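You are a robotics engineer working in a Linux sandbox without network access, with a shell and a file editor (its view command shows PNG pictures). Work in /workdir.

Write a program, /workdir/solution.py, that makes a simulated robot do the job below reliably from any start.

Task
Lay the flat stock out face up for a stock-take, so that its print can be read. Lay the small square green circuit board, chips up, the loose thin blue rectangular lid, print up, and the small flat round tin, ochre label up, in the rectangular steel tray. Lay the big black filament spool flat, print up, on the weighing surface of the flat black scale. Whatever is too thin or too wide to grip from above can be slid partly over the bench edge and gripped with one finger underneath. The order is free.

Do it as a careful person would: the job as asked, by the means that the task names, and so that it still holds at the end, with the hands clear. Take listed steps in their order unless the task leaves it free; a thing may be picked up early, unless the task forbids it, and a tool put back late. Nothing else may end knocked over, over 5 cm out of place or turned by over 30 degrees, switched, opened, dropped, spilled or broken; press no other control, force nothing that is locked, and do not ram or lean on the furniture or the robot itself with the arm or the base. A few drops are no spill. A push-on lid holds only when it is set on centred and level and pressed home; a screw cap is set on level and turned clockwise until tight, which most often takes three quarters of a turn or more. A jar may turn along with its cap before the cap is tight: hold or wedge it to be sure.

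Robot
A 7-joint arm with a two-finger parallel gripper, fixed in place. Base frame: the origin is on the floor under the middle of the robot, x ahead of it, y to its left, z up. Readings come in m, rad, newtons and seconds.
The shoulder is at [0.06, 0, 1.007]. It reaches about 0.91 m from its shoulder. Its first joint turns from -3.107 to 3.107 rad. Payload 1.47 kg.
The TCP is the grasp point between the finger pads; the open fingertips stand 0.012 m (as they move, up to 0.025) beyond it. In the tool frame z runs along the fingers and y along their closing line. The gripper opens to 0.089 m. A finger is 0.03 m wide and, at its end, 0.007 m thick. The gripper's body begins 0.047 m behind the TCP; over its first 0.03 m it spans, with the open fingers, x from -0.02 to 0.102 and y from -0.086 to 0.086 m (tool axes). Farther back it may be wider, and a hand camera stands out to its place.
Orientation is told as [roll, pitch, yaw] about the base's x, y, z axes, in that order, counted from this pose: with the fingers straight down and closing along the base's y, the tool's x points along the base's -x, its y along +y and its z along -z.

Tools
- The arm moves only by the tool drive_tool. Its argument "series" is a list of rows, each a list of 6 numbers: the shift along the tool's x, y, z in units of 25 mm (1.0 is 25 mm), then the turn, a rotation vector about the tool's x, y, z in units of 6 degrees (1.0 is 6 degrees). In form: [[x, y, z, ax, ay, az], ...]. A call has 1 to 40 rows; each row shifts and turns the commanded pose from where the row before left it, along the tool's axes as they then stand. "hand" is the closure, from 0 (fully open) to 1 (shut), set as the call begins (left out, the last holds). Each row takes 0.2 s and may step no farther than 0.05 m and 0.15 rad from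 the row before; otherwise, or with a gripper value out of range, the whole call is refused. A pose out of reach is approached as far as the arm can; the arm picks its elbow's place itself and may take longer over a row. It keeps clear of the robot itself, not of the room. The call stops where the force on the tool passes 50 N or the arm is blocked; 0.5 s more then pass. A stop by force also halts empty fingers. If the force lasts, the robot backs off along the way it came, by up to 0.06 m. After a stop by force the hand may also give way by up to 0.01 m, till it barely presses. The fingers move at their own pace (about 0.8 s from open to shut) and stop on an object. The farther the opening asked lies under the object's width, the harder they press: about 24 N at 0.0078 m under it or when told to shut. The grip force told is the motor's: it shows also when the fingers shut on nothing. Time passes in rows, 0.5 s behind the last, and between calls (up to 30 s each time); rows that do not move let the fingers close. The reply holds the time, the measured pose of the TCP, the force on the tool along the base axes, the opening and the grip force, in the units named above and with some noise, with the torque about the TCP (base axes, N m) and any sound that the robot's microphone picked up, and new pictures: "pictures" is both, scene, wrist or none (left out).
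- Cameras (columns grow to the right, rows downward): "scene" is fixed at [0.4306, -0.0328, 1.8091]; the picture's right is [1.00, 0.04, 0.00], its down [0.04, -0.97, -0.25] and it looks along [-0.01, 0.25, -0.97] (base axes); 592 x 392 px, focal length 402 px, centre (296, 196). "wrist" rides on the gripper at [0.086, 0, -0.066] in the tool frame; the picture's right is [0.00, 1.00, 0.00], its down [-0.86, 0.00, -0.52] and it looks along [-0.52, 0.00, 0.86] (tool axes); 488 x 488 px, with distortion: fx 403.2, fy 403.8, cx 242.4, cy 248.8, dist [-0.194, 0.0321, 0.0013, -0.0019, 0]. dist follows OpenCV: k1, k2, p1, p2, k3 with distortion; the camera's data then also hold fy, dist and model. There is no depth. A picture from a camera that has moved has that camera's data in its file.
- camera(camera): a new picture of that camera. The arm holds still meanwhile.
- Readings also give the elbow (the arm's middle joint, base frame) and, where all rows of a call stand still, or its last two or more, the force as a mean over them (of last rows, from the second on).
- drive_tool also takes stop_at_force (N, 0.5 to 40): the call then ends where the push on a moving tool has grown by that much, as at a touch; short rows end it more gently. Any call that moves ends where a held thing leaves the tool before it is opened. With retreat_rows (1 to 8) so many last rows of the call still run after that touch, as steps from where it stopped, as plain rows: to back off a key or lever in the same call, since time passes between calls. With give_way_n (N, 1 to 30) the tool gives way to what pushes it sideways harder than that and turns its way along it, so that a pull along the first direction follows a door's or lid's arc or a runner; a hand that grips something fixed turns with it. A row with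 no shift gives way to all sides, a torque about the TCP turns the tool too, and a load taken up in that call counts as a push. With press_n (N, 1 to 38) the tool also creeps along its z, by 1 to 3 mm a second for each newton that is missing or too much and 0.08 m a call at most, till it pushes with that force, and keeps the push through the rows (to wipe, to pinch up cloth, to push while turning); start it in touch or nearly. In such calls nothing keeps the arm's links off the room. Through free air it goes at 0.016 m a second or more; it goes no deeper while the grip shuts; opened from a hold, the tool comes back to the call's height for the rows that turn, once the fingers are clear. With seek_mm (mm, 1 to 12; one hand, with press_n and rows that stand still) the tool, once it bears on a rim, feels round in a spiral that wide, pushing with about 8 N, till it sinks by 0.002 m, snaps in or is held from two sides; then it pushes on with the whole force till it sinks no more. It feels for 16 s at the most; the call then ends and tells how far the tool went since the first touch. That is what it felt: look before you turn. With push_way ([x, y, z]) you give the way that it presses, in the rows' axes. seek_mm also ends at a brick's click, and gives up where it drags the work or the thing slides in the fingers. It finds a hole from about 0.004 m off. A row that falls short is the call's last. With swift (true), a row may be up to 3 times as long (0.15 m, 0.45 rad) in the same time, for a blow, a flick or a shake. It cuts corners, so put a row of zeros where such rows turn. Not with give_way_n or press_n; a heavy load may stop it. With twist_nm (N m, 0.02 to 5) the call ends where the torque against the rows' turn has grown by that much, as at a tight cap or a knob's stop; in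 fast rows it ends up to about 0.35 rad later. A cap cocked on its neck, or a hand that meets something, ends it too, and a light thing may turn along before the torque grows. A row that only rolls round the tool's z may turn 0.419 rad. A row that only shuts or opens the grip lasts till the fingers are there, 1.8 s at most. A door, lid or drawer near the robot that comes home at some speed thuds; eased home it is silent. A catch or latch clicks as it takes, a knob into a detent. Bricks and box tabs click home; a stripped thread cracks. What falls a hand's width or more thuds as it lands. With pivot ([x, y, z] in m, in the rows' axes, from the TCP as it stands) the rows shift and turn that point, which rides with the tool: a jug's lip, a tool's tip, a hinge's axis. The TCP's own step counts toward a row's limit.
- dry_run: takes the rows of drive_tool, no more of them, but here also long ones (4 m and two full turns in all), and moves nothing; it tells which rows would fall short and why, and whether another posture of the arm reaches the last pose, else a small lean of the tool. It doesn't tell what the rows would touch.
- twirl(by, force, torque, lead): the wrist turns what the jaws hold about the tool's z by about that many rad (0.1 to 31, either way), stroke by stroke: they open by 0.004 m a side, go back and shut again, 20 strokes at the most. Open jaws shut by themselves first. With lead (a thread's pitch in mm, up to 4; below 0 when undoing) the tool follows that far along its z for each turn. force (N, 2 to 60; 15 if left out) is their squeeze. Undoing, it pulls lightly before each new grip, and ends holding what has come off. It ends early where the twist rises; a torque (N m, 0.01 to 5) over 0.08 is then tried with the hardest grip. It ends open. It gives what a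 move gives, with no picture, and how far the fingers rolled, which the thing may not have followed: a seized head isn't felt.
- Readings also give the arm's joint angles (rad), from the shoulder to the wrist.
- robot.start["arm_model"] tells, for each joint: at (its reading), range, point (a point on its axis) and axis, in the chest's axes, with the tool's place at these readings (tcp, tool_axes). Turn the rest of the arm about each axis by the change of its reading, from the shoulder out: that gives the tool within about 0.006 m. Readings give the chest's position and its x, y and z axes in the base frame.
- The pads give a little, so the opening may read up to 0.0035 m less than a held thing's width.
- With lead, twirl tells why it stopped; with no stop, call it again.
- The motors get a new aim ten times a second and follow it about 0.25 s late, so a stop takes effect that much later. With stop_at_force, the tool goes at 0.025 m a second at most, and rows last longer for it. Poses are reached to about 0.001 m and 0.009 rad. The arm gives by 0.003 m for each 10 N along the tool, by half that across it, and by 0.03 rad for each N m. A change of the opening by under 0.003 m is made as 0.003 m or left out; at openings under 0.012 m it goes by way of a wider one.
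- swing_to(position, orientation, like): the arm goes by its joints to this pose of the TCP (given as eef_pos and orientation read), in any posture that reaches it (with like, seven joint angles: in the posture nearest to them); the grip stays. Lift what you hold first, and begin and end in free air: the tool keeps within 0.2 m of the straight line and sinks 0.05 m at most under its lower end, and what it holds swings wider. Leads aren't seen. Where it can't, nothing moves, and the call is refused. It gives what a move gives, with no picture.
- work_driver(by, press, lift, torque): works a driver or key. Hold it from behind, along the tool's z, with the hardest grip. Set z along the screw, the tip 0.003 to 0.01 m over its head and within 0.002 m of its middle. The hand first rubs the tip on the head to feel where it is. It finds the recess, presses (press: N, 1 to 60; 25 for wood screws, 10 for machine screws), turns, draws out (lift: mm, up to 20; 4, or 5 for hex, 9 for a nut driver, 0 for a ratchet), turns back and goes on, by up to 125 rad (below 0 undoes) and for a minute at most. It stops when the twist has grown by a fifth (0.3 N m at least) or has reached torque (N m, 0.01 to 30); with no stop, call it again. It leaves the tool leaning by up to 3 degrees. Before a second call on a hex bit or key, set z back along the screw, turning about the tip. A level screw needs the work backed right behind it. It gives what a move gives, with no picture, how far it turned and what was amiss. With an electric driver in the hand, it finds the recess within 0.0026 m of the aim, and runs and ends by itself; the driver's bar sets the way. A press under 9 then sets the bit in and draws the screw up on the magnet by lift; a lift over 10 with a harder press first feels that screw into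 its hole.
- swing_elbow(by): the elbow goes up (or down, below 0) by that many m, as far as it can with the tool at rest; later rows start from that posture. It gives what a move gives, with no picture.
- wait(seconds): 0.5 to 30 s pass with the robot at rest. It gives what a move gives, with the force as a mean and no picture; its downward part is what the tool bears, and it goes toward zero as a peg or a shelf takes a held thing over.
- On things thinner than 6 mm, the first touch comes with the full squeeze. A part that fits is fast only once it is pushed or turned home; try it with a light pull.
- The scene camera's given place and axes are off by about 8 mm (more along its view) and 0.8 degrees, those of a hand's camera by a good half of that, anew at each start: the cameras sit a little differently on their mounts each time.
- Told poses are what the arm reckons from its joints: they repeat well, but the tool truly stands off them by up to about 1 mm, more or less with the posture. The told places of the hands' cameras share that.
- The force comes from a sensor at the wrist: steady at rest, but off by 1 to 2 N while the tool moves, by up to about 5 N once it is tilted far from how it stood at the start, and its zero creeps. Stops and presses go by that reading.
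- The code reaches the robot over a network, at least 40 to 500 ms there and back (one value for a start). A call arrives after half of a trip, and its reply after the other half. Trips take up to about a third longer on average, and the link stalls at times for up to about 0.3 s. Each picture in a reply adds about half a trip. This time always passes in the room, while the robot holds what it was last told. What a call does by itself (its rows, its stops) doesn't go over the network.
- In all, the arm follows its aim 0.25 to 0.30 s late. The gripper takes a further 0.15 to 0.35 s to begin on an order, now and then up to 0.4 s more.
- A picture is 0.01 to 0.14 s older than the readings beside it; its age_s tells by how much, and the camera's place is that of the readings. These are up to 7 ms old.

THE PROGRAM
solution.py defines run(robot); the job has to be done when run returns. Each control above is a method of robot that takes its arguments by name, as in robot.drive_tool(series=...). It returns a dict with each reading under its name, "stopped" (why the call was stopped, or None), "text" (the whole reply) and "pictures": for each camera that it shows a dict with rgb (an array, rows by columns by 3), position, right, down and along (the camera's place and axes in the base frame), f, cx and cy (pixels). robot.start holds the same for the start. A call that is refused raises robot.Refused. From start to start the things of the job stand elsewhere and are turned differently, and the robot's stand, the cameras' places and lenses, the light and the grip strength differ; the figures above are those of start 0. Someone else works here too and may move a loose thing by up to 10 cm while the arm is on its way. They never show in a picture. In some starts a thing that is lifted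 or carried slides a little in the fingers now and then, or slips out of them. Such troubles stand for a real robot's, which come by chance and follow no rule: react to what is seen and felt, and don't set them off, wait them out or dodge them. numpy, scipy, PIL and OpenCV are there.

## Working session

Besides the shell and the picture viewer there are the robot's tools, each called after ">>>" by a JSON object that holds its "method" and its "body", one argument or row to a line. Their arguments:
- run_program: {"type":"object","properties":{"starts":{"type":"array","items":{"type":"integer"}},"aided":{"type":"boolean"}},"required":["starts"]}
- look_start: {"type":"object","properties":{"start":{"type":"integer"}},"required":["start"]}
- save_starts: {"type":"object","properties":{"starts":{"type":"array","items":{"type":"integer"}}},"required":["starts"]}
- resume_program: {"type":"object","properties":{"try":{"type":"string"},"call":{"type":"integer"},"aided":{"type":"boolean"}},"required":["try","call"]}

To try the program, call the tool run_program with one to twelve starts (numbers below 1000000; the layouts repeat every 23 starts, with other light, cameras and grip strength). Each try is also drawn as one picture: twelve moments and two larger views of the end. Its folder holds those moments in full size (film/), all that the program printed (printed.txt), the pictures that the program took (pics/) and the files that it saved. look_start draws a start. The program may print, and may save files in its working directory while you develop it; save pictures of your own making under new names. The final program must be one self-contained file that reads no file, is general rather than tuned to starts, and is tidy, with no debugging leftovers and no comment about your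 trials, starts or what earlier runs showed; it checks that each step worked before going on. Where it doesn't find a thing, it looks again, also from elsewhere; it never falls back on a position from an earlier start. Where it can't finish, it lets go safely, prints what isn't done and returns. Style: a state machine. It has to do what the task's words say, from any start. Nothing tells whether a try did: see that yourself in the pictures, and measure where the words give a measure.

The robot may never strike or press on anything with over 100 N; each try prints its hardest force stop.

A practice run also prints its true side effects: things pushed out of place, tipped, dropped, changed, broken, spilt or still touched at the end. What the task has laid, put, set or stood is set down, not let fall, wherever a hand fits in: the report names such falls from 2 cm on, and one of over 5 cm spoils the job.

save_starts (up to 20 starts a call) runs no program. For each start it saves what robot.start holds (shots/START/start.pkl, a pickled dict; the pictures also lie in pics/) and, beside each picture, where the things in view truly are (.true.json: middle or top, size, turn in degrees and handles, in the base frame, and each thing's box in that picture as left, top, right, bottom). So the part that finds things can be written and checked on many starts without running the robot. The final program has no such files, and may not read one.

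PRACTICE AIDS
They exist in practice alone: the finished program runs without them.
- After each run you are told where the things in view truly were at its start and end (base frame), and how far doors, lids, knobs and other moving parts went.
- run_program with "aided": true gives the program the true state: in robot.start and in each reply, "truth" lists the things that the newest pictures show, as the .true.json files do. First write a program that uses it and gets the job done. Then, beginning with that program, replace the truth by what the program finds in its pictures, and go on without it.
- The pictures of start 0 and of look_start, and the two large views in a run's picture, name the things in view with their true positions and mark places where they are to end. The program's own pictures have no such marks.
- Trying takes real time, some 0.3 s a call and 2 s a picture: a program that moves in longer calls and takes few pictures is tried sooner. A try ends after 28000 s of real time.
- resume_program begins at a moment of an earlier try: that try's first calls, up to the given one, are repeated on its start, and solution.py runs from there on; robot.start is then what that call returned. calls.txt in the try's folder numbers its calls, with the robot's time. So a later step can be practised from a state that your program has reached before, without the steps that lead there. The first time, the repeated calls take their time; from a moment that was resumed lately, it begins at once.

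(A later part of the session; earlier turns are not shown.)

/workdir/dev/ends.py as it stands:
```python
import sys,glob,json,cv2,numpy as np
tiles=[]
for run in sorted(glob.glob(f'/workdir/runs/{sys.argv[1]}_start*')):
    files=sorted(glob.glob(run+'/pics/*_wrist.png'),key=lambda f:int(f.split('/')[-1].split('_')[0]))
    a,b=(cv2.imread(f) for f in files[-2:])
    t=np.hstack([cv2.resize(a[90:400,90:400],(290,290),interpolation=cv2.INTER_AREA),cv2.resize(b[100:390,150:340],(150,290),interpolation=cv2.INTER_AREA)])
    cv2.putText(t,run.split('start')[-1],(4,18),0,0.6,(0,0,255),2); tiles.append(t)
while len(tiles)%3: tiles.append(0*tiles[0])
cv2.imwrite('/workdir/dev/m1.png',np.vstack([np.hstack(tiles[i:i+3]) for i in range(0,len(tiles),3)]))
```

View /workdir/dev/m1.png

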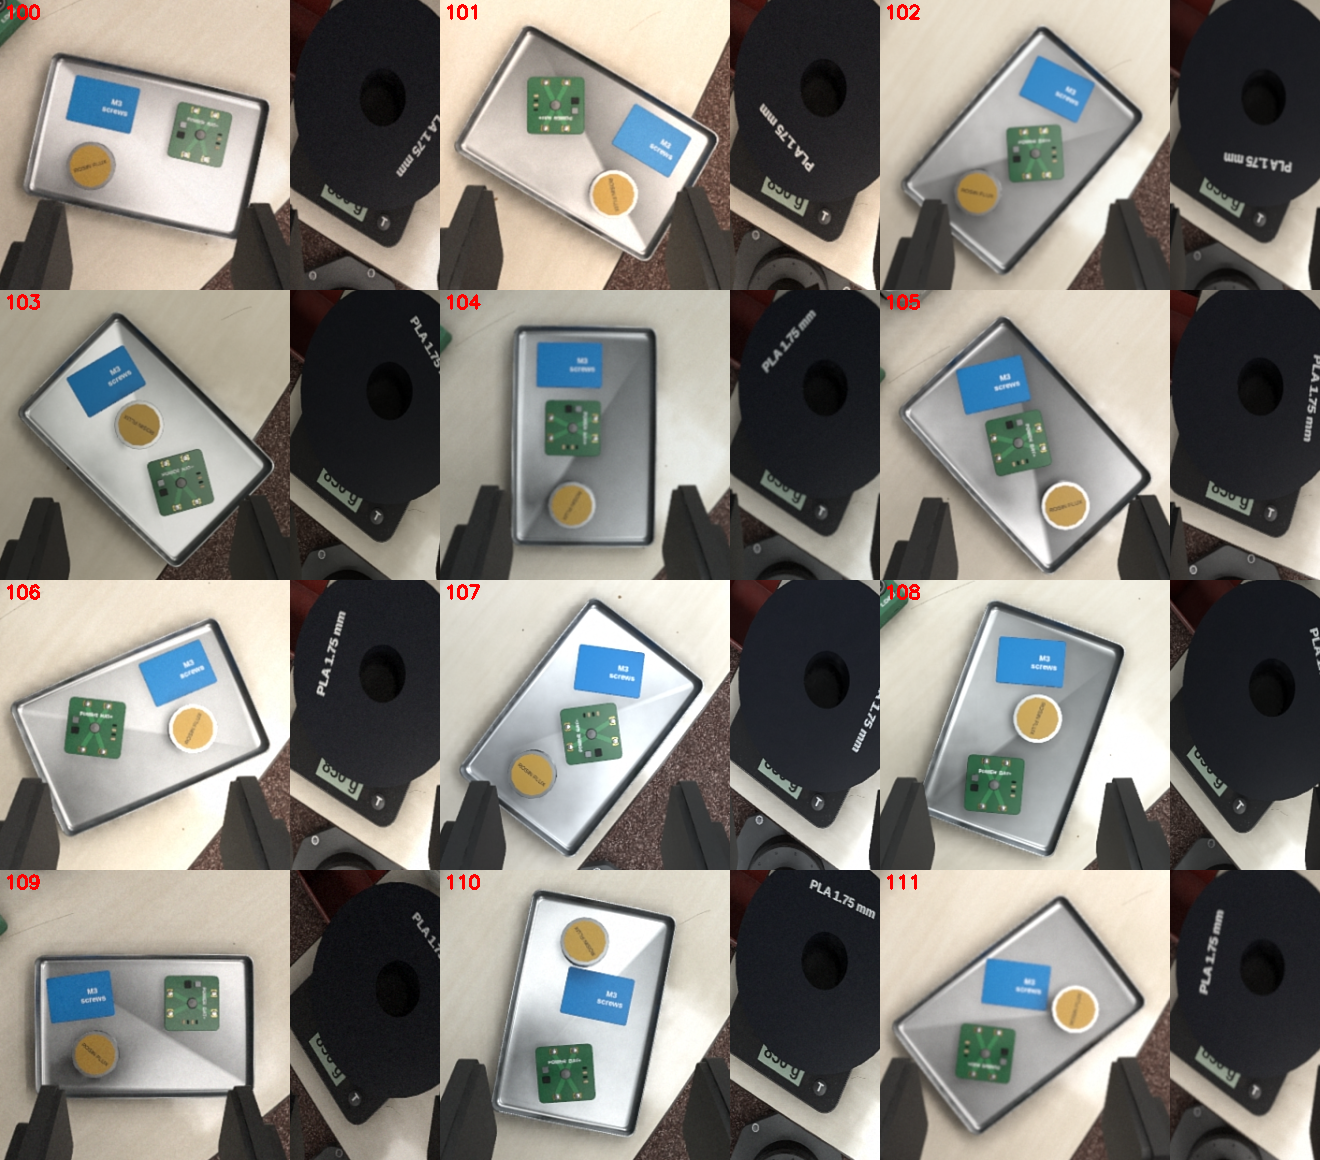

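>>> {"method": "run_program", "body": {
  "starts": [112,113,114,115,116,117,118,119,120,121,122,134],
  "aided": false
}}

```text
start 112: the program ran to its end; ended at 297 s after 133 calls; force stops 0; side effects: none; picture: runs/033_start112/film.png
truly, at the start (base frame, m): power board middle [0.658, 0.053, 0.765], turned -142.0 degrees; steel charging tray middle [0.712, -0.169, 0.767], turned -35.0 degrees; screw box lid middle [0.516, 0.036, 0.761], turned -45.0 degrees; flux tin middle [0.543, -0.051, 0.767], turned -45.0 degrees; black filament spool middle [0.393, 0.255, 0.79], turned -133.0 degrees; kitchen scale pan top [0.235, 0.426, 0.778], turned -45.0 degrees; sponge middle [0.474, 0.446, 0.776]; paint brush middle [0.604, 0.308, 0.768], turned -45.0 degrees; flux remover button middle [0.29, 0.58, 0.893], slid to -0.0 (shut 0.0, open 0.003); wire offcut middle [0.53, 0.48, 0.761], turned -25.0 degrees; wire offcut middle [0.556, 0.47, 0.761], turned 85.0 degrees; kitchen scale middle [0.223, 0.414, 0.769], turned -45.0 degrees; flux remover can middle [0.29, 0.58, 0.822], turned -45.0 degrees; wire offcut middle [0.446, 0.572, 0.761], turned 30.0 degrees
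truly, at the end (base frame, m): power board middle [0.671, -0.132, 0.769], turned 160.0 degrees; steel charging tray middle [0.712, -0.169, 0.767], turned -35.0 degrees; screw box lid middle [0.77, -0.193, 0.765], turned -110.0 degrees; flux tin middle [0.715, -0.182, 0.771], turned -19.0 degrees; black filament spool middle [0.239, 0.43, 0.808], turned -134.0 degrees; kitchen scale pan top [0.235, 0.426, 0.778], turned -45.0 degrees; flux remover button middle [0.29, 0.58, 0.893], slid to -0.0 (shut 0.0, open 0.003); kitchen scale tare button middle [0.201, 0.314, 0.779], slid to -0.0 (shut 0.0, open 0.002); kitchen scale middle [0.223, 0.414, 0.769], turned -45.0 degrees; flux remover can middle [0.29, 0.58, 0.822], turned -45.0 degrees; sponge middle [0.474, 0.446, 0.776]
truly, parts that move: flux remover button slides from 0 (shut) to 3 (open) mm: -0 at the start, -0 to -0 on the way, -0 at the end; thrust stand arm key slides from 0 (shut) to 2 (open) mm: -0 at the start, -0 to -0 on the way, -0 at the end; thrust stand throttle dial turns from 0 (shut) to 180 (open) degrees: 0 at the start, 0 to 0 on the way, 0 at the end; checker load key slides from 0 (shut) to 2 (open) mm: -0 at the start, -0 to -0 on the way, -0 at the end; tape drawer slides from 0 (shut) to 320 (open) mm: 0 at the start, 0 to 0 on the way, 0 at the end; kitchen scale tare button slides from 0 (shut) to 2 (open) mm: -0 at the start, -0 to -0 on the way, -0 at the end; spares drawer slides from 0 (shut) to 320 (open) mm: 0 at the start, 0 to 0 on the way, 0 at the end; tool drawer slides from 0 (shut) to 320 (open) mm: 0 at the start, 0 to 0 on the way, 0 at the end
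done: the spool face up in its place, the scale
done: the lid face up in its place, the tray
done: the board face up in its place, the tray
done: the tin face up in its place, the tray

start 113: the program ran to its end; ended at 258 s after 145 calls; force stops 0; side effects: none; picture: runs/033_start113/film.png
truly, at the start (base frame, m): power board middle [0.815, 0.288, 0.765], turned 98.0 degrees; steel charging tray middle [0.735, -0.011, 0.767], turned 141.0 degrees; screw box lid middle [0.481, 0.142, 0.761], turned -45.0 degrees; flux tin middle [0.625, 0.177, 0.767], turned -153.0 degrees; black filament spool middle [0.342, 0.291, 0.79], turned -123.0 degrees; kitchen scale pan top [0.2, 0.533, 0.778], turned -45.0 degrees; paint brush middle [0.569, 0.414, 0.768], turned -45.0 degrees; white propeller middle [0.668, 0.244, 0.769], turned -45.0 degrees; sponge middle [0.438, 0.552, 0.776]; kitchen scale tare button middle [0.165, 0.42, 0.779], slid to -0.0 (shut 0.0, open 0.002)
truly, at the end (base frame, m): power board middle [0.732, -0.015, 0.769], turned 81.0 degrees; steel charging tray middle [0.736, -0.011, 0.767], turned 141.0 degrees; screw box lid middle [0.785, -0.036, 0.765], turned -99.0 degrees; flux tin middle [0.694, 0.034, 0.771], turned 147.0 degrees; black filament spool middle [0.2, 0.537, 0.808], turned -121.0 degrees; kitchen scale pan top [0.2, 0.533, 0.778], turned -45.0 degrees; kitchen scale tare button middle [0.165, 0.42, 0.779], slid to -0.0 (shut 0.0, open 0.002); flux remover button middle [0.254, 0.686, 0.893], slid to -0.0 (shut 0.0, open 0.003); kitchen scale middle [0.187, 0.52, 0.769], turned -45.0 degrees; flux remover can middle [0.254, 0.686, 0.822], turned -45.0 degrees; sponge middle [0.438, 0.552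, 0.776]
truly, parts that move: kitchen scale tare button slides from 0 (shut) to 2 (open) mm: -0 at the start, -0 to -0 on the way, -0 at the end; flux remover button slides from 0 (shut) to 3 (open) mm: -0 at the start, -0 to -0 on the way, -0 at the end; thrust stand throttle dial turns from 0 (shut) to 180 (open) degrees: 0 at the start, 0 to 0 on the way, 0 at the end; thrust stand arm key slides from 0 (shut) to 2 (open) mm: -0 at the start, -0 to -0 on the way, -0 at the end; checker load key slides from 0 (shut) to 2 (open) mm: -0 at the start, -0 to -0 on the way, -0 at the end; tape drawer slides from 0 (shut) to 320 (open) mm: 0 at the start, 0 to 0 on the way, 0 at the end; spares drawer slides from 0 (shut) to 320 (open) mm: 0 at the start, 0 to 0 on the way, 0 at the end; radio throttle stick turns from -25 (shut) to 25 (open) degrees: -25 at the start, -25 to -25 on the way, -25 at the end
spool, grip: it has moved
done: the spool face up in its place, the scale
done: the lid face up in its place, the tray
done: the board face up in its place, the tray
done: the tin face up in its place, the tray

start 114: the program ran to its end; ended at 269 s after 152 calls; force stops 0; side effects: none; picture: runs/033_start114/film.png
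truly, at the start (base frame, m): power board middle [0.646, 0.159, 0.765], turned 84.0 degrees; steel charging tray middle [0.811, -0.184, 0.767], turned -174.0 degrees; screw box lid middle [0.552, 0.071, 0.761], turned -45.0 degrees; flux tin middle [0.631, 0.017, 0.767], turned -86.0 degrees; black filament spool middle [0.418, 0.282, 0.79], turned -129.0 degrees; kitchen scale pan top [0.271, 0.462, 0.778], turned -45.0 degrees
truly, at the end (base frame, m): power board middle [0.817, -0.179, 0.769], turned 80.0 degrees; steel charging tray middle [0.811, -0.184, 0.767], turned -174.0 degrees; screw box lid middle [0.873, -0.189, 0.765], turned -98.0 degrees; flux tin middle [0.759, -0.2, 0.771], turned -132.0 degrees; black filament spool middle [0.273, 0.464, 0.808], turned -132.0 degrees; kitchen scale pan top [0.271, 0.462, 0.778], turned -45.0 degrees; flux remover button middle [0.325, 0.615, 0.893], slid to -0.0 (shut 0.0, open 0.003); kitchen scale tare button middle [0.236, 0.349, 0.779], slid to -0.0 (shut 0.0, open 0.002); kitchen scale middle [0.258, 0.449, 0.769], turned -45.0 degrees; flux remover can middle [0.325, 0.615, 0.822], turned -45.0 degrees; sponge middle [0.509, 0.481, 0.776]
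truly, parts that move: flux remover button slides from 0 (shut) to 3 (open) mm: -0 at the start, -0 to -0 on the way, -0 at the end; thrust stand throttle dial turns from 0 (shut) to 180 (open) degrees: 0 at the start, 0 to 0 on the way, 0 at the end; thrust stand arm key slides from 0 (shut) to 2 (open) mm: -0 at the start, -0 to -0 on the way, -0 at the end; kitchen scale tare button slides from 0 (shut) to 2 (open) mm: -0 at the start, -0 to -0 on the way, -0 at the end; radio throttle stick turns from -25 (shut) to 25 (open) degrees: -25 at the start, -25 to -25 on the way, -25 at the end; radio roll stick turns from -25 (shut) to 25 (open) degrees: -0 at the start, -0 to -0 on the way, -0 at the end; checker load key slides from 0 (shut) to 2 (open) mm: -0 at the start, -0 to -0 on the way, -0 at the end; radio power key slides from 0 (shut) to 2 (open) mm: -0 at the start, -0 to -0 on the way, -0 at the end
tin, grip: it has moved
done: the spool face up in its place, the scale
done: the lid face up in its place, the tray
done: the board face up in its place, the tray
done: the tin face up in its place, the tray

start 115: the program ran to its end; ended at 252 s after 133 calls; force stops 0; side effects: none; picture: runs/033_start115/film.png
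truly, at the start (base frame, m): power board middle [0.827, 0.237, 0.765], turned -57.0 degrees; steel charging tray middle [0.658, -0.035, 0.767], turned -45.0 degrees; screw box lid middle [0.516, 0.106, 0.761], turned -45.0 degrees; flux tin middle [0.742, 0.031, 0.767], turned 14.0 degrees; black filament spool middle [0.324, 0.291, 0.79], turned -49.0 degrees; kitchen scale pan top [0.235, 0.497, 0.778], turned -45.0 degrees
truly, at the end (base frame, m): power board middle [0.651, -0.042, 0.769], turned -90.0 degrees; steel charging tray middle [0.658, -0.035, 0.767], turned -45.0 degrees; screw box lid middle [0.71, -0.07, 0.765], turned -120.0 degrees; flux tin middle [0.623, 0.016, 0.771], turned -75.0 degrees; black filament spool middle [0.237, 0.5, 0.808], turned -49.0 degrees; kitchen scale pan top [0.235, 0.497, 0.778], turned -45.0 degrees; flux remover button middle [0.29, 0.651, 0.893], slid to -0.0 (shut 0.0, open 0.003); kitchen scale tare button middle [0.201, 0.385, 0.779], slid to -0.0 (shut 0.0, open 0.002); kitchen scale middle [0.223, 0.484, 0.769], turned -45.0 degrees; flux remover can middle [0.29, 0.651, 0.822], turned -45.0 degrees; sponge middle [0.474, 0.516, 0.776]
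truly, parts that move: flux remover button slides from 0 (shut) to 3 (open) mm: -0 at the start, -0 to -0 on the way, -0 at the end; checker load key slides from 0 (shut) to 2 (open) mm: -0 at the start, -0 to -0 on the way, -0 at the end; kitchen scale tare button slides from 0 (shut) to 2 (open) mm: -0 at the start, -0 to -0 on the way, -0 at the end; thrust stand arm key slides from 0 (shut) to 2 (open) mm: -0 at the start, -0 to -0 on the way, -0 at the end; thrust stand throttle dial turns from 0 (shut) to 180 (open) degrees: 0 at the start, 0 to 0 on the way, 0 at the end; radio throttle stick turns from -25 (shut) to 25 (open) degrees: -25 at the start, -25 to -25 on the way, -25 at the end; tool drawer slides from 0 (shut) to 320 (open) mm: 0 at the start, 0 to 0 on the way, 0 at the end; tape drawer slides from 0 (shut) to 320 (open) mm: 0 at the start, 0 to 0 on the way, 0 at the end
done: the spool face up in its place, the scale
done: the lid face up in its place, the tray
done: the board face up in its place, the tray
done: the tin face up in its place, the tray

start 116: the program ran to its end; ended at 384 s after 190 calls; force stops 0; side effects: none; picture: runs/033_start116/film.png
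truly, at the start (base frame, m): power board middle [0.837, -0.066, 0.765], turned 101.0 degrees; steel charging tray middle [0.665, 0.009, 0.767], turned 2.0 degrees; screw box lid middle [0.516, 0.106, 0.761], turned -45.0 degrees; flux tin middle [0.583, 0.161, 0.767], turned -154.0 degrees; black filament spool middle [0.376, 0.297, 0.79], turned 36.0 degrees; kitchen scale pan top [0.235, 0.497, 0.778], turned -45.0 degrees
truly, at the end (base frame, m): power board middle [0.677, -0.001, 0.769], turned 92.0 degrees; steel charging tray middle [0.665, 0.009, 0.767], turned 2.0 degrees; screw box lid middle [0.733, -0.003, 0.765], turned -89.0 degrees; flux tin middle [0.607, -0.003, 0.771], turned -174.0 degrees; black filament spool middle [0.238, 0.5, 0.808], turned 31.0 degrees; kitchen scale pan top [0.235, 0.497, 0.778], turned -45.0 degrees; flux remover button middle [0.29, 0.651, 0.893], slid to -0.0 (shut 0.0, open 0.003); kitchen scale tare button middle [0.201, 0.385, 0.779], slid to -0.0 (shut 0.0, open 0.002); kitchen scale middle [0.223, 0.484, 0.769], turned -45.0 degrees; flux remover can middle [0.29, 0.651, 0.822], turned -45.0 degrees; sponge middle [0.474, 0.516, 0.776]
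truly, parts that move: flux remover button slides from 0 (shut) to 3 (open) mm: -0 at the start, -0 to -0 on the way, -0 at the end; checker load key slides from 0 (shut) to 2 (open) mm: -0 at the start, -0 to -0 on the way, -0 at the end; kitchen scale tare button slides from 0 (shut) to 2 (open) mm: -0 at the start, -0 to -0 on the way, -0 at the end; thrust stand arm key slides from 0 (shut) to 2 (open) mm: -0 at the start, -0 to -0 on the way, -0 at the end; thrust stand throttle dial turns from 0 (shut) to 180 (open) degrees: 0 at the start, 0 to 0 on the way, 0 at the end; radio throttle stick turns from -25 (shut) to 25 (open) degrees: -25 at the start, -25 to -25 on the way, -25 at the end; tool drawer slides from 0 (shut) to 320 (open) mm: 0 at the start, 0 to 0 on the way, 0 at the end; tape drawer slides from 0 (shut) to 320 (open) mm: 0 at the start, 0 to 0 on the way, 0 at the end
spool, lay: it has slipped out
tin, grip: stopped in row 4: the held thing left the tool; the commanded pose is now the measured one
done: the spool face up in its place, the scale
done: the lid face up in its place, the tray
done: the board face up in its place, the tray
done: the tin face up in its place, the tray

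start 117: the program ran to its end; ended at 320 s after 159 calls; force stops 0; side effects: none; picture: runs/033_start117/film.png
truly, at the start (base frame, m): power board middle [0.753, -0.11, 0.765], turned 59.0 degrees; steel charging tray middle [0.39, -0.14, 0.767], turned -90.0 degrees; screw box lid middle [0.39, 0.06, 0.761], turned -90.0 degrees; flux tin middle [0.728, 0.02, 0.767], turned -53.0 degrees; black filament spool middle [0.415, 0.249, 0.79], turned 154.0 degrees; kitchen scale pan top [0.468, 0.535, 0.778], turned -90.0 degrees; white propeller middle [0.595, 0.0, 0.769], turned -90.0 degrees; paint brush middle [0.645, 0.19, 0.768], turned -90.0 degrees
truly, at the end (base frame, m): power board middle [0.38, -0.141, 0.769], turned 45.0 degrees; steel charging tray middle [0.39, -0.14, 0.767], turned -90.0 degrees; screw box lid middle [0.402, -0.202, 0.765], turned -166.0 degrees; flux tin middle [0.399, -0.08, 0.771], turned -144.0 degrees; black filament spool middle [0.469, 0.537, 0.808], turned 155.0 degrees; kitchen scale pan top [0.468, 0.535, 0.778], turned -90.0 degrees; flux remover button middle [0.615, 0.605, 0.893], slid to -0.0 (shut 0.0, open 0.003); kitchen scale tare button middle [0.364, 0.48, 0.779], slid to -0.0 (shut 0.0, open 0.002); kitchen scale middle [0.45, 0.535, 0.769], turned -90.0 degrees; flux remover can middle [0.615, 0.605, 0.822], turned -90.0 degrees; sponge middle [0.65, 0.38, 0.776]
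truly, parts that move: checker load key slides from 0 (shut) to 2 (open) mm: -0 at the start, -0 to -0 on the way, -0 at the end; radio throttle stick turns from -25 (shut) to 25 (open) degrees: -25 at the start, -25 to -25 on the way, -25 at the end; kitchen scale tare button slides from 0 (shut) to 2 (open) mm: -0 at the start, -0 to -0 on the way, -0 at the end; flux remover button slides from 0 (shut) to 3 (open) mm: -0 at the start, -0 to -0 on the way, -0 at the end; radio arm key slides from 0 (shut) to 2 (open) mm: -0 at the start, -0 to -0 on the way, -0 at the end; radio power key slides from 0 (shut) to 2 (open) mm: -0 at the start, -0 to -0 on the way, -0 at the end; radio roll stick turns from -25 (shut) to 25 (open) degrees: -0 at the start, -0 to -0 on the way, -0 at the end; thrust stand throttle dial turns from 0 (shut) to 180 (open) degrees: 0 at the start, 0 to 0 on the way, 0 at the end
tin, grip: the fingers have not closed on its sides
done: the spool face up in its place, the scale
done: the lid face up in its place, the tray
done: the board face up in its place, the tray
done: the tin face up in its place, the tray

start 118: the program ran to its end; ended at 242 s after 136 calls; force stops 0; side effects: none; picture: runs/033_start118/film.png
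truly, at the start (base frame, m): power board middle [0.604, 0.112, 0.765], turned -114.0 degrees; steel charging tray middle [0.684, -0.057, 0.767], turned 150.0 degrees; screw box lid middle [0.481, 0.142, 0.761], turned -45.0 degrees; flux tin middle [0.732, 0.08, 0.767], turned -167.0 degrees; black filament spool middle [0.36, 0.359, 0.79], turned 103.0 degrees; kitchen scale pan top [0.2, 0.533, 0.778], turned -45.0 degrees; white propeller middle [0.668, 0.244, 0.769], turned -45.0 degrees; paint brush middle [0.569, 0.414, 0.768], turned -45.0 degrees
truly, at the end (base frame, m): power board middle [0.639, -0.023, 0.769], turned -105.0 degrees; steel charging tray middle [0.684, -0.057, 0.767], turned 150.0 degrees; screw box lid middle [0.741, -0.075, 0.765], turned -105.0 degrees; flux tin middle [0.686, -0.071, 0.771], turned 149.0 degrees; black filament spool middle [0.202, 0.535, 0.808], turned 105.0 degrees; kitchen scale pan top [0.2, 0.533, 0.778], turned -45.0 degrees; flux remover button middle [0.254, 0.686, 0.893], slid to -0.0 (shut 0.0, open 0.003); kitchen scale tare button middle [0.165, 0.42, 0.779], slid to -0.0 (shut 0.0, open 0.002); kitchen scale middle [0.187, 0.52, 0.769], turned -45.0 degrees; flux remover can middle [0.254, 0.686, 0.822], turned -45.0 degrees; sponge middle [0.438, 0.552, 0.776]
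truly, parts that move: flux remover button slides from 0 (shut) to 3 (open) mm: -0 at the start, -0 to -0 on the way, -0 at the end; kitchen scale tare button slides from 0 (shut) to 2 (open) mm: -0 at the start, -0 to -0 on the way, -0 at the end; thrust stand throttle dial turns from 0 (shut) to 180 (open) degrees: 0 at the start, 0 to 0 on the way, 0 at the end; checker load key slides from 0 (shut) to 2 (open) mm: -0 at the start, -0 to -0 on the way, -0 at the end; thrust stand arm key slides from 0 (shut) to 2 (open) mm: -0 at the start, -0 to -0 on the way, -0 at the end; spares drawer slides from 0 (shut) to 320 (open) mm: 0 at the start, 0 to 0 on the way, 0 at the end; tool drawer slides from 0 (shut) to 320 (open) mm: 0 at the start, 0 to 0 on the way, 0 at the end; radio throttle stick turns from -25 (shut) to 25 (open) degrees: -25 at the start, -25 to -25 on the way, -25 at the end
done: the spool face up in its place, the scale
done: the lid face up in its place, the tray
done: the board face up in its place, the tray
done: the tin face up in its place, the tray

start 119: the program ran to its end; ended at 325 s after 149 calls; force stops 0; side effects: none; picture: runs/033_start119/film.png
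truly, at the start (base frame, m): power board middle [0.75, 0.322, 0.765], turned 44.0 degrees; steel charging tray middle [0.767, -0.159, 0.767], turned 158.0 degrees; screw box lid middle [0.481, 0.142, 0.761], turned -45.0 degrees; flux tin middle [0.541, 0.176, 0.767], turned 88.0 degrees; black filament spool middle [0.387, 0.354, 0.79], turned 32.0 degrees; kitchen scale pan top [0.2, 0.533, 0.778], turned -45.0 degrees; white propeller middle [0.668, 0.244, 0.769], turned -45.0 degrees; paint brush middle [0.569, 0.414, 0.768], turned -45.0 degrees; sponge middle [0.438, 0.552, 0.776]; kitchen scale tare button middle [0.165, 0.42, 0.779], slid to -0.0 (shut 0.0, open 0.002)
truly, at the end (base frame, m): power board middle [0.776, -0.152, 0.769], turned -22.0 degrees; steel charging tray middle [0.767, -0.159, 0.767], turned 158.0 degrees; screw box lid middle [0.834, -0.167, 0.765], turned -112.0 degrees; flux tin middle [0.716, -0.126, 0.771], turned 89.0 degrees; black filament spool middle [0.202, 0.536, 0.808], turned 30.0 degrees; kitchen scale pan top [0.2, 0.533, 0.778], turned -45.0 degrees; flux remover button middle [0.254, 0.686, 0.893], slid to -0.0 (shut 0.0, open 0.003); kitchen scale tare button middle [0.165, 0.42, 0.779], slid to -0.0 (shut 0.0, open 0.002); kitchen scale middle [0.187, 0.52, 0.769], turned -45.0 degrees; flux remover can middle [0.254, 0.686, 0.822], turned -45.0 degrees; sponge middle [0.438, 0.552, 0.776]
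truly, parts that move: kitchen scale tare button slides from 0 (shut) to 2 (open) mm: -0 at the start, -0 to -0 on the way, -0 at the end; flux remover button slides from 0 (shut) to 3 (open) mm: -0 at the start, -0 to -0 on the way, -0 at the end; thrust stand throttle dial turns from 0 (shut) to 180 (open) degrees: 0 at the start, 0 to 0 on the way, 0 at the end; thrust stand arm key slides from 0 (shut) to 2 (open) mm: -0 at the start, -0 to -0 on the way, -0 at the end; checker load key slides from 0 (shut) to 2 (open) mm: -0 at the start, -0 to -0 on the way, -0 at the end; radio throttle stick turns from -25 (shut) to 25 (open) degrees: -25 at the start, -25 to -25 on the way, -25 at the end; radio power key slides from 0 (shut) to 2 (open) mm: -0 at the start, -0 to -0 on the way, -0 at the end; radio roll stick turns from -25 (shut) to 25 (open) degrees: -0 at the start, -0 to -0 on the way, -0 at the end
spool, grip: it has moved
done: the spool face up in its place, the scale
done: the lid face up in its place, the tray
done: the board face up in its place, the tray
done: the tin face up in its place, the tray

start 120: the program ran to its end; ended at 338 s after 171 calls; force stops 0; side effects: none; picture: runs/033_start120/film.png
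truly, at the start (base frame, m): power board middle [0.882, -0.016, 0.765], turned -64.0 degrees; steel charging tray middle [0.798, -0.133, 0.767], turned -57.0 degrees; screw box lid middle [0.516, 0.106, 0.761], turned -45.0 degrees; flux tin middle [0.589, 0.001, 0.767], turned -119.0 degrees; black filament spool middle [0.447, 0.263, 0.79], turned -137.0 degrees; kitchen scale pan top [0.235, 0.497, 0.778], turned -45.0 degrees
truly, at the end (base frame, m): power board middle [0.79, -0.138, 0.769], turned -102.0 degrees; steel charging tray middle [0.798, -0.133, 0.767], turned -57.0 degrees; screw box lid middle [0.842, -0.178, 0.765], turned -132.0 degrees; flux tin middle [0.772, -0.076, 0.771], turned 162.0 degrees; black filament spool middle [0.237, 0.5, 0.808], turned -137.0 degrees; kitchen scale pan top [0.235, 0.497, 0.778], turned -45.0 degrees; flux remover button middle [0.29, 0.651, 0.893], slid to -0.0 (shut 0.0, open 0.003); kitchen scale tare button middle [0.201, 0.385, 0.779], slid to -0.0 (shut 0.0, open 0.002); kitchen scale middle [0.223, 0.484, 0.769], turned -45.0 degrees; flux remover can middle [0.29, 0.651, 0.822], turned -45.0 degrees; sponge middle [0.474, 0.516, 0.776]
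truly, parts that move: flux remover button slides from 0 (shut) to 3 (open) mm: -0 at the start, -0 to -0 on the way, -0 at the end; thrust stand arm key slides from 0 (shut) to 2 (open) mm: -0 at the start, -0 to -0 on the way, -0 at the end; checker load key slides from 0 (shut) to 2 (open) mm: -0 at the start, -0 to -0 on the way, -0 at the end; kitchen scale tare button slides from 0 (shut) to 2 (open) mm: -0 at the start, -0 to -0 on the way, -0 at the end; thrust stand throttle dial turns from 0 (shut) to 180 (open) degrees: 0 at the start, 0 to 0 on the way, 0 at the end; radio throttle stick turns from -25 (shut) to 25 (open) degrees: -25 at the start, -25 to -25 on the way, -25 at the end; radio power key slides from 0 (shut) to 2 (open) mm: -0 at the start, -0 to -0 on the way, -0 at the end; tool drawer slides from 0 (shut) to 320 (open) mm: 0 at the start, 0 to 0 on the way, 0 at the end
board, grip: the fingers have not closed on its sides
done: the spool face up in its place, the scale
done: the lid face up in its place, the tray
done: the board face up in its place, the tray
done: the tin face up in its place, the tray

start 121: the program ran to its end; ended at 299 s after 146 calls; force stops 0; side effects: none; picture: runs/033_start121/film.png
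truly, at the start (base frame, m): power board middle [0.766, 0.101, 0.765], turned 67.0 degrees; steel charging tray middle [0.829, -0.077, 0.767], turned -138.0 degrees; screw box lid middle [0.516, 0.177, 0.761], turned -45.0 degrees; flux tin middle [0.59, 0.237, 0.767], turned 171.0 degrees; black filament spool middle [0.374, 0.377, 0.79], turned -160.0 degrees; kitchen scale pan top [0.235, 0.568, 0.778], turned -45.0 degrees; kitchen scale tare button middle [0.201, 0.455, 0.779], slid to -0.0 (shut 0.0, open 0.002); kitchen scale middle [0.223, 0.555, 0.769], turned -45.0 degrees; sponge middle [0.474, 0.587, 0.776]; tape drawer middle [0.342, 0.477, 0.627], slid to 0.0 (shut 0.0, open 0.32); paint brush middle [0.604, 0.449, 0.768], turned -45.0 degrees
truly, at the end (base frame, m): power board middle [0.791, -0.105, 0.769], turned 102.0 degrees; steel charging tray middle [0.83, -0.077, 0.767], turned -138.0 degrees; screw box lid middle [0.882, -0.045, 0.765], turned -63.0 degrees; flux tin middle [0.837, -0.069, 0.771], turned 153.0 degrees; black filament spool middle [0.237, 0.572, 0.808], turned -160.0 degrees; kitchen scale pan top [0.235, 0.568, 0.778], turned -45.0 degrees; flux remover button middle [0.29, 0.721, 0.893], slid to -0.0 (shut 0.0, open 0.003); kitchen scale tare button middle [0.201, 0.455, 0.779], slid to -0.0 (shut 0.0, open 0.002); kitchen scale middle [0.223, 0.555, 0.769], turned -45.0 degrees; flux remover can middle [0.29, 0.721, 0.822], turned -45.0 degrees; sponge middle [0.474, 0.587, 0.776]
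truly, parts that move: kitchen scale tare button slides from 0 (shut) to 2 (open) mm: -0 at the start, -0 to -0 on the way, -0 at the end; tape drawer slides from 0 (shut) to 320 (open) mm: 0 at the start, 0 to 0 on the way, 0 at the end; flux remover button slides from 0 (shut) to 3 (open) mm: -0 at the start, -0 to -0 on the way, -0 at the end; checker load key slides from 0 (shut) to 2 (open) mm: -0 at the start, -0 to -0 on the way, -0 at the end; thrust stand throttle dial turns from 0 (shut) to 180 (open) degrees: 0 at the start, 0 to 0 on the way, 0 at the end; thrust stand arm key slides from 0 (shut) to 2 (open) mm: -0 at the start, -0 to -0 on the way, -0 at the end; radio throttle stick turns from -25 (shut) to 25 (open) degrees: -25 at the start, -25 to -25 on the way, -25 at the end; radio power key slides from 0 (shut) to 2 (open) mm: -0 at the start, -0 to -0 on the way, -0 at the end
spool, grip: it has moved
done: the spool face up in its place, the scale
done: the lid face up in its place, the tray
done: the board face up in its place, the tray
done: the tin face up in its place, the tray

start 122: the program ran to its end; ended at 331 s after 163 calls; force stops 0; side effects: none; picture: runs/033_start122/film.png
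truly, at the start (base frame, m): power board middle [0.601, -0.037, 0.765], turned 164.0 degrees; steel charging tray middle [0.764, -0.121, 0.767], turned 161.0 degrees; screw box lid middle [0.481, 0.071, 0.761], turned -45.0 degrees; flux tin middle [0.651, 0.048, 0.767], turned -164.0 degrees; black filament spool middle [0.379, 0.267, 0.79], turned -24.0 degrees; kitchen scale pan top [0.2, 0.462, 0.778], turned -45.0 degrees; kitchen scale tare button middle [0.165, 0.349, 0.779], slid to -0.0 (shut 0.0, open 0.002); kitchen scale middle [0.187, 0.449, 0.769], turned -45.0 degrees; flux remover can middle [0.254, 0.615, 0.822], turned -45.0 degrees; sponge middle [0.438, 0.481, 0.776]; tape drawer middle [0.307, 0.371, 0.627], slid to 0.0 (shut 0.0, open 0.32); wire offcut middle [0.41, 0.608, 0.761], turned 30.0 degrees; wire offcut middle [0.52, 0.506, 0.761], turned 85.0 degrees; paint brush middle [0.569, 0.343, 0.768], turned -45.0 degrees
truly, at the end (base frame, m): power board middle [0.77, -0.135, 0.769], turned 161.0 degrees; steel charging tray middle [0.764, -0.121, 0.767], turned 161.0 degrees; screw box lid middle [0.834, -0.128, 0.765], turned -109.0 degrees; flux tin middle [0.711, -0.095, 0.771], turned 133.0 degrees; black filament spool middle [0.203, 0.464, 0.808], turned -25.0 degrees; kitchen scale pan top [0.2, 0.462, 0.778], turned -45.0 degrees; kitchen scale tare button middle [0.165, 0.349, 0.779], slid to -0.0 (shut 0.0, open 0.002); flux remover button middle [0.254, 0.615, 0.893], slid to -0.0 (shut 0.0, open 0.003); kitchen scale middle [0.187, 0.449, 0.769], turned -45.0 degrees; flux remover can middle [0.254, 0.615, 0.822], turned -45.0 degrees; sponge middle [0.438, 0.481, 0.776]
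truly, parts that move: kitchen scale tare button slides from 0 (shut) to 2 (open) mm: -0 at the start, -0 to -0 on the way, -0 at the end; tape drawer slides from 0 (shut) to 320 (open) mm: 0 at the start, 0 to 0 on the way, 0 at the end; flux remover button slides from 0 (shut) to 3 (open) mm: -0 at the start, -0 to -0 on the way, -0 at the end; thrust stand throttle dial turns from 0 (shut) to 180 (open) degrees: 0 at the start, 0 to 0 on the way, 0 at the end; thrust stand arm key slides from 0 (shut) to 2 (open) mm: -0 at the start, -0 to -0 on the way, -0 at the end; thrust stand guard turns from 0 (shut) to 95 (open) degrees: -0 at the start, -0 to -0 on the way, -0 at the end; radio throttle stick turns from -25 (shut) to 25 (open) degrees: -25 at the start, -25 to -25 on the way, -25 at the end; checker load key slides from 0 (shut) to 2 (open) mm: -0 at the start, -0 to -0 on the way, -0 at the end
tin, carry: stopped in row 1: the held thing left the tool; the commanded pose is now the measured one
done: the spool face up in its place, the scale
done: the lid face up in its place, the tray
done: the board face up in its place, the tray
done: the tin face up in its place, the tray

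start 134: the program ran to its end; ended at 270 s after 137 calls; force stops 0; side effects: none; picture: runs/033_start134/film.png
truly, at the start (base frame, m): power board middle [0.798, 0.245, 0.765], turned 134.0 degrees; steel charging tray middle [0.767, -0.164, 0.767], turned 115.0 degrees; screw box lid middle [0.481, 0.071, 0.761], turned -45.0 degrees; flux tin middle [0.579, 0.161, 0.767], turned -5.0 degrees; black filament spool middle [0.324, 0.246, 0.79], turned 66.0 degrees; kitchen scale pan top [0.2, 0.462, 0.778], turned -45.0 degrees
truly, at the end (base frame, m): power board middle [0.756, -0.166, 0.769], turned 70.0 degrees; steel charging tray middle [0.767, -0.164, 0.767], turned 115.0 degrees; screw box lid middle [0.802, -0.209, 0.765], turned -126.0 degrees; flux tin middle [0.75, -0.103, 0.771], turned -92.0 degrees; black filament spool middle [0.201, 0.466, 0.808], turned 62.0 degrees; kitchen scale pan top [0.2, 0.462, 0.778], turned -45.0 degrees; flux remover button middle [0.254, 0.615, 0.893], slid to -0.0 (shut 0.0, open 0.003); kitchen scale tare button middle [0.165, 0.349, 0.779], slid to -0.0 (shut 0.0, open 0.002); kitchen scale middle [0.187, 0.449, 0.769], turned -45.0 degrees; flux remover can middle [0.254, 0.615, 0.822], turned -45.0 degrees; sponge middle [0.438, 0.481, 0.776]
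truly, parts that move: flux remover button slides from 0 (shut) to 3 (open) mm: -0 at the start, -0 to -0 on the way, -0 at the end; thrust stand throttle dial turns from 0 (shut) to 180 (open) degrees: 0 at the start, 0 to 0 on the way, 0 at the end; thrust stand arm key slides from 0 (shut) to 2 (open) mm: -0 at the start, -0 to -0 on the way, -0 at the end; checker load key slides from 0 (shut) to 2 (open) mm: -0 at the start, -0 to -0 on the way, -0 at the end; thrust stand guard turns from 0 (shut) to 95 (open) degrees: -0 at the start, -0 to -0 on the way, -0 at the end; kitchen scale tare button slides from 0 (shut) to 2 (open) mm: -0 at the start, -0 to -0 on the way, -0 at the end; radio throttle stick turns from -25 (shut) to 25 (open) degrees: -25 at the start, -25 to -25 on the way, -25 at the end; radio power key slides from 0 (shut) to 2 (open) mm: -0 at the start, -0 to -0 on the way, -0 at the end
done: the spool face up in its place, the scale
done: the lid face up in its place, the tray
done: the board face up in its place, the tray
done: the tin face up in its place, the tray
```

```bash
cd /workdir; python dev/ends.py 033; cp solution.py dev/solution_033.py; cp -r dev/src dev/src_033
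```

```text
(no output)
```

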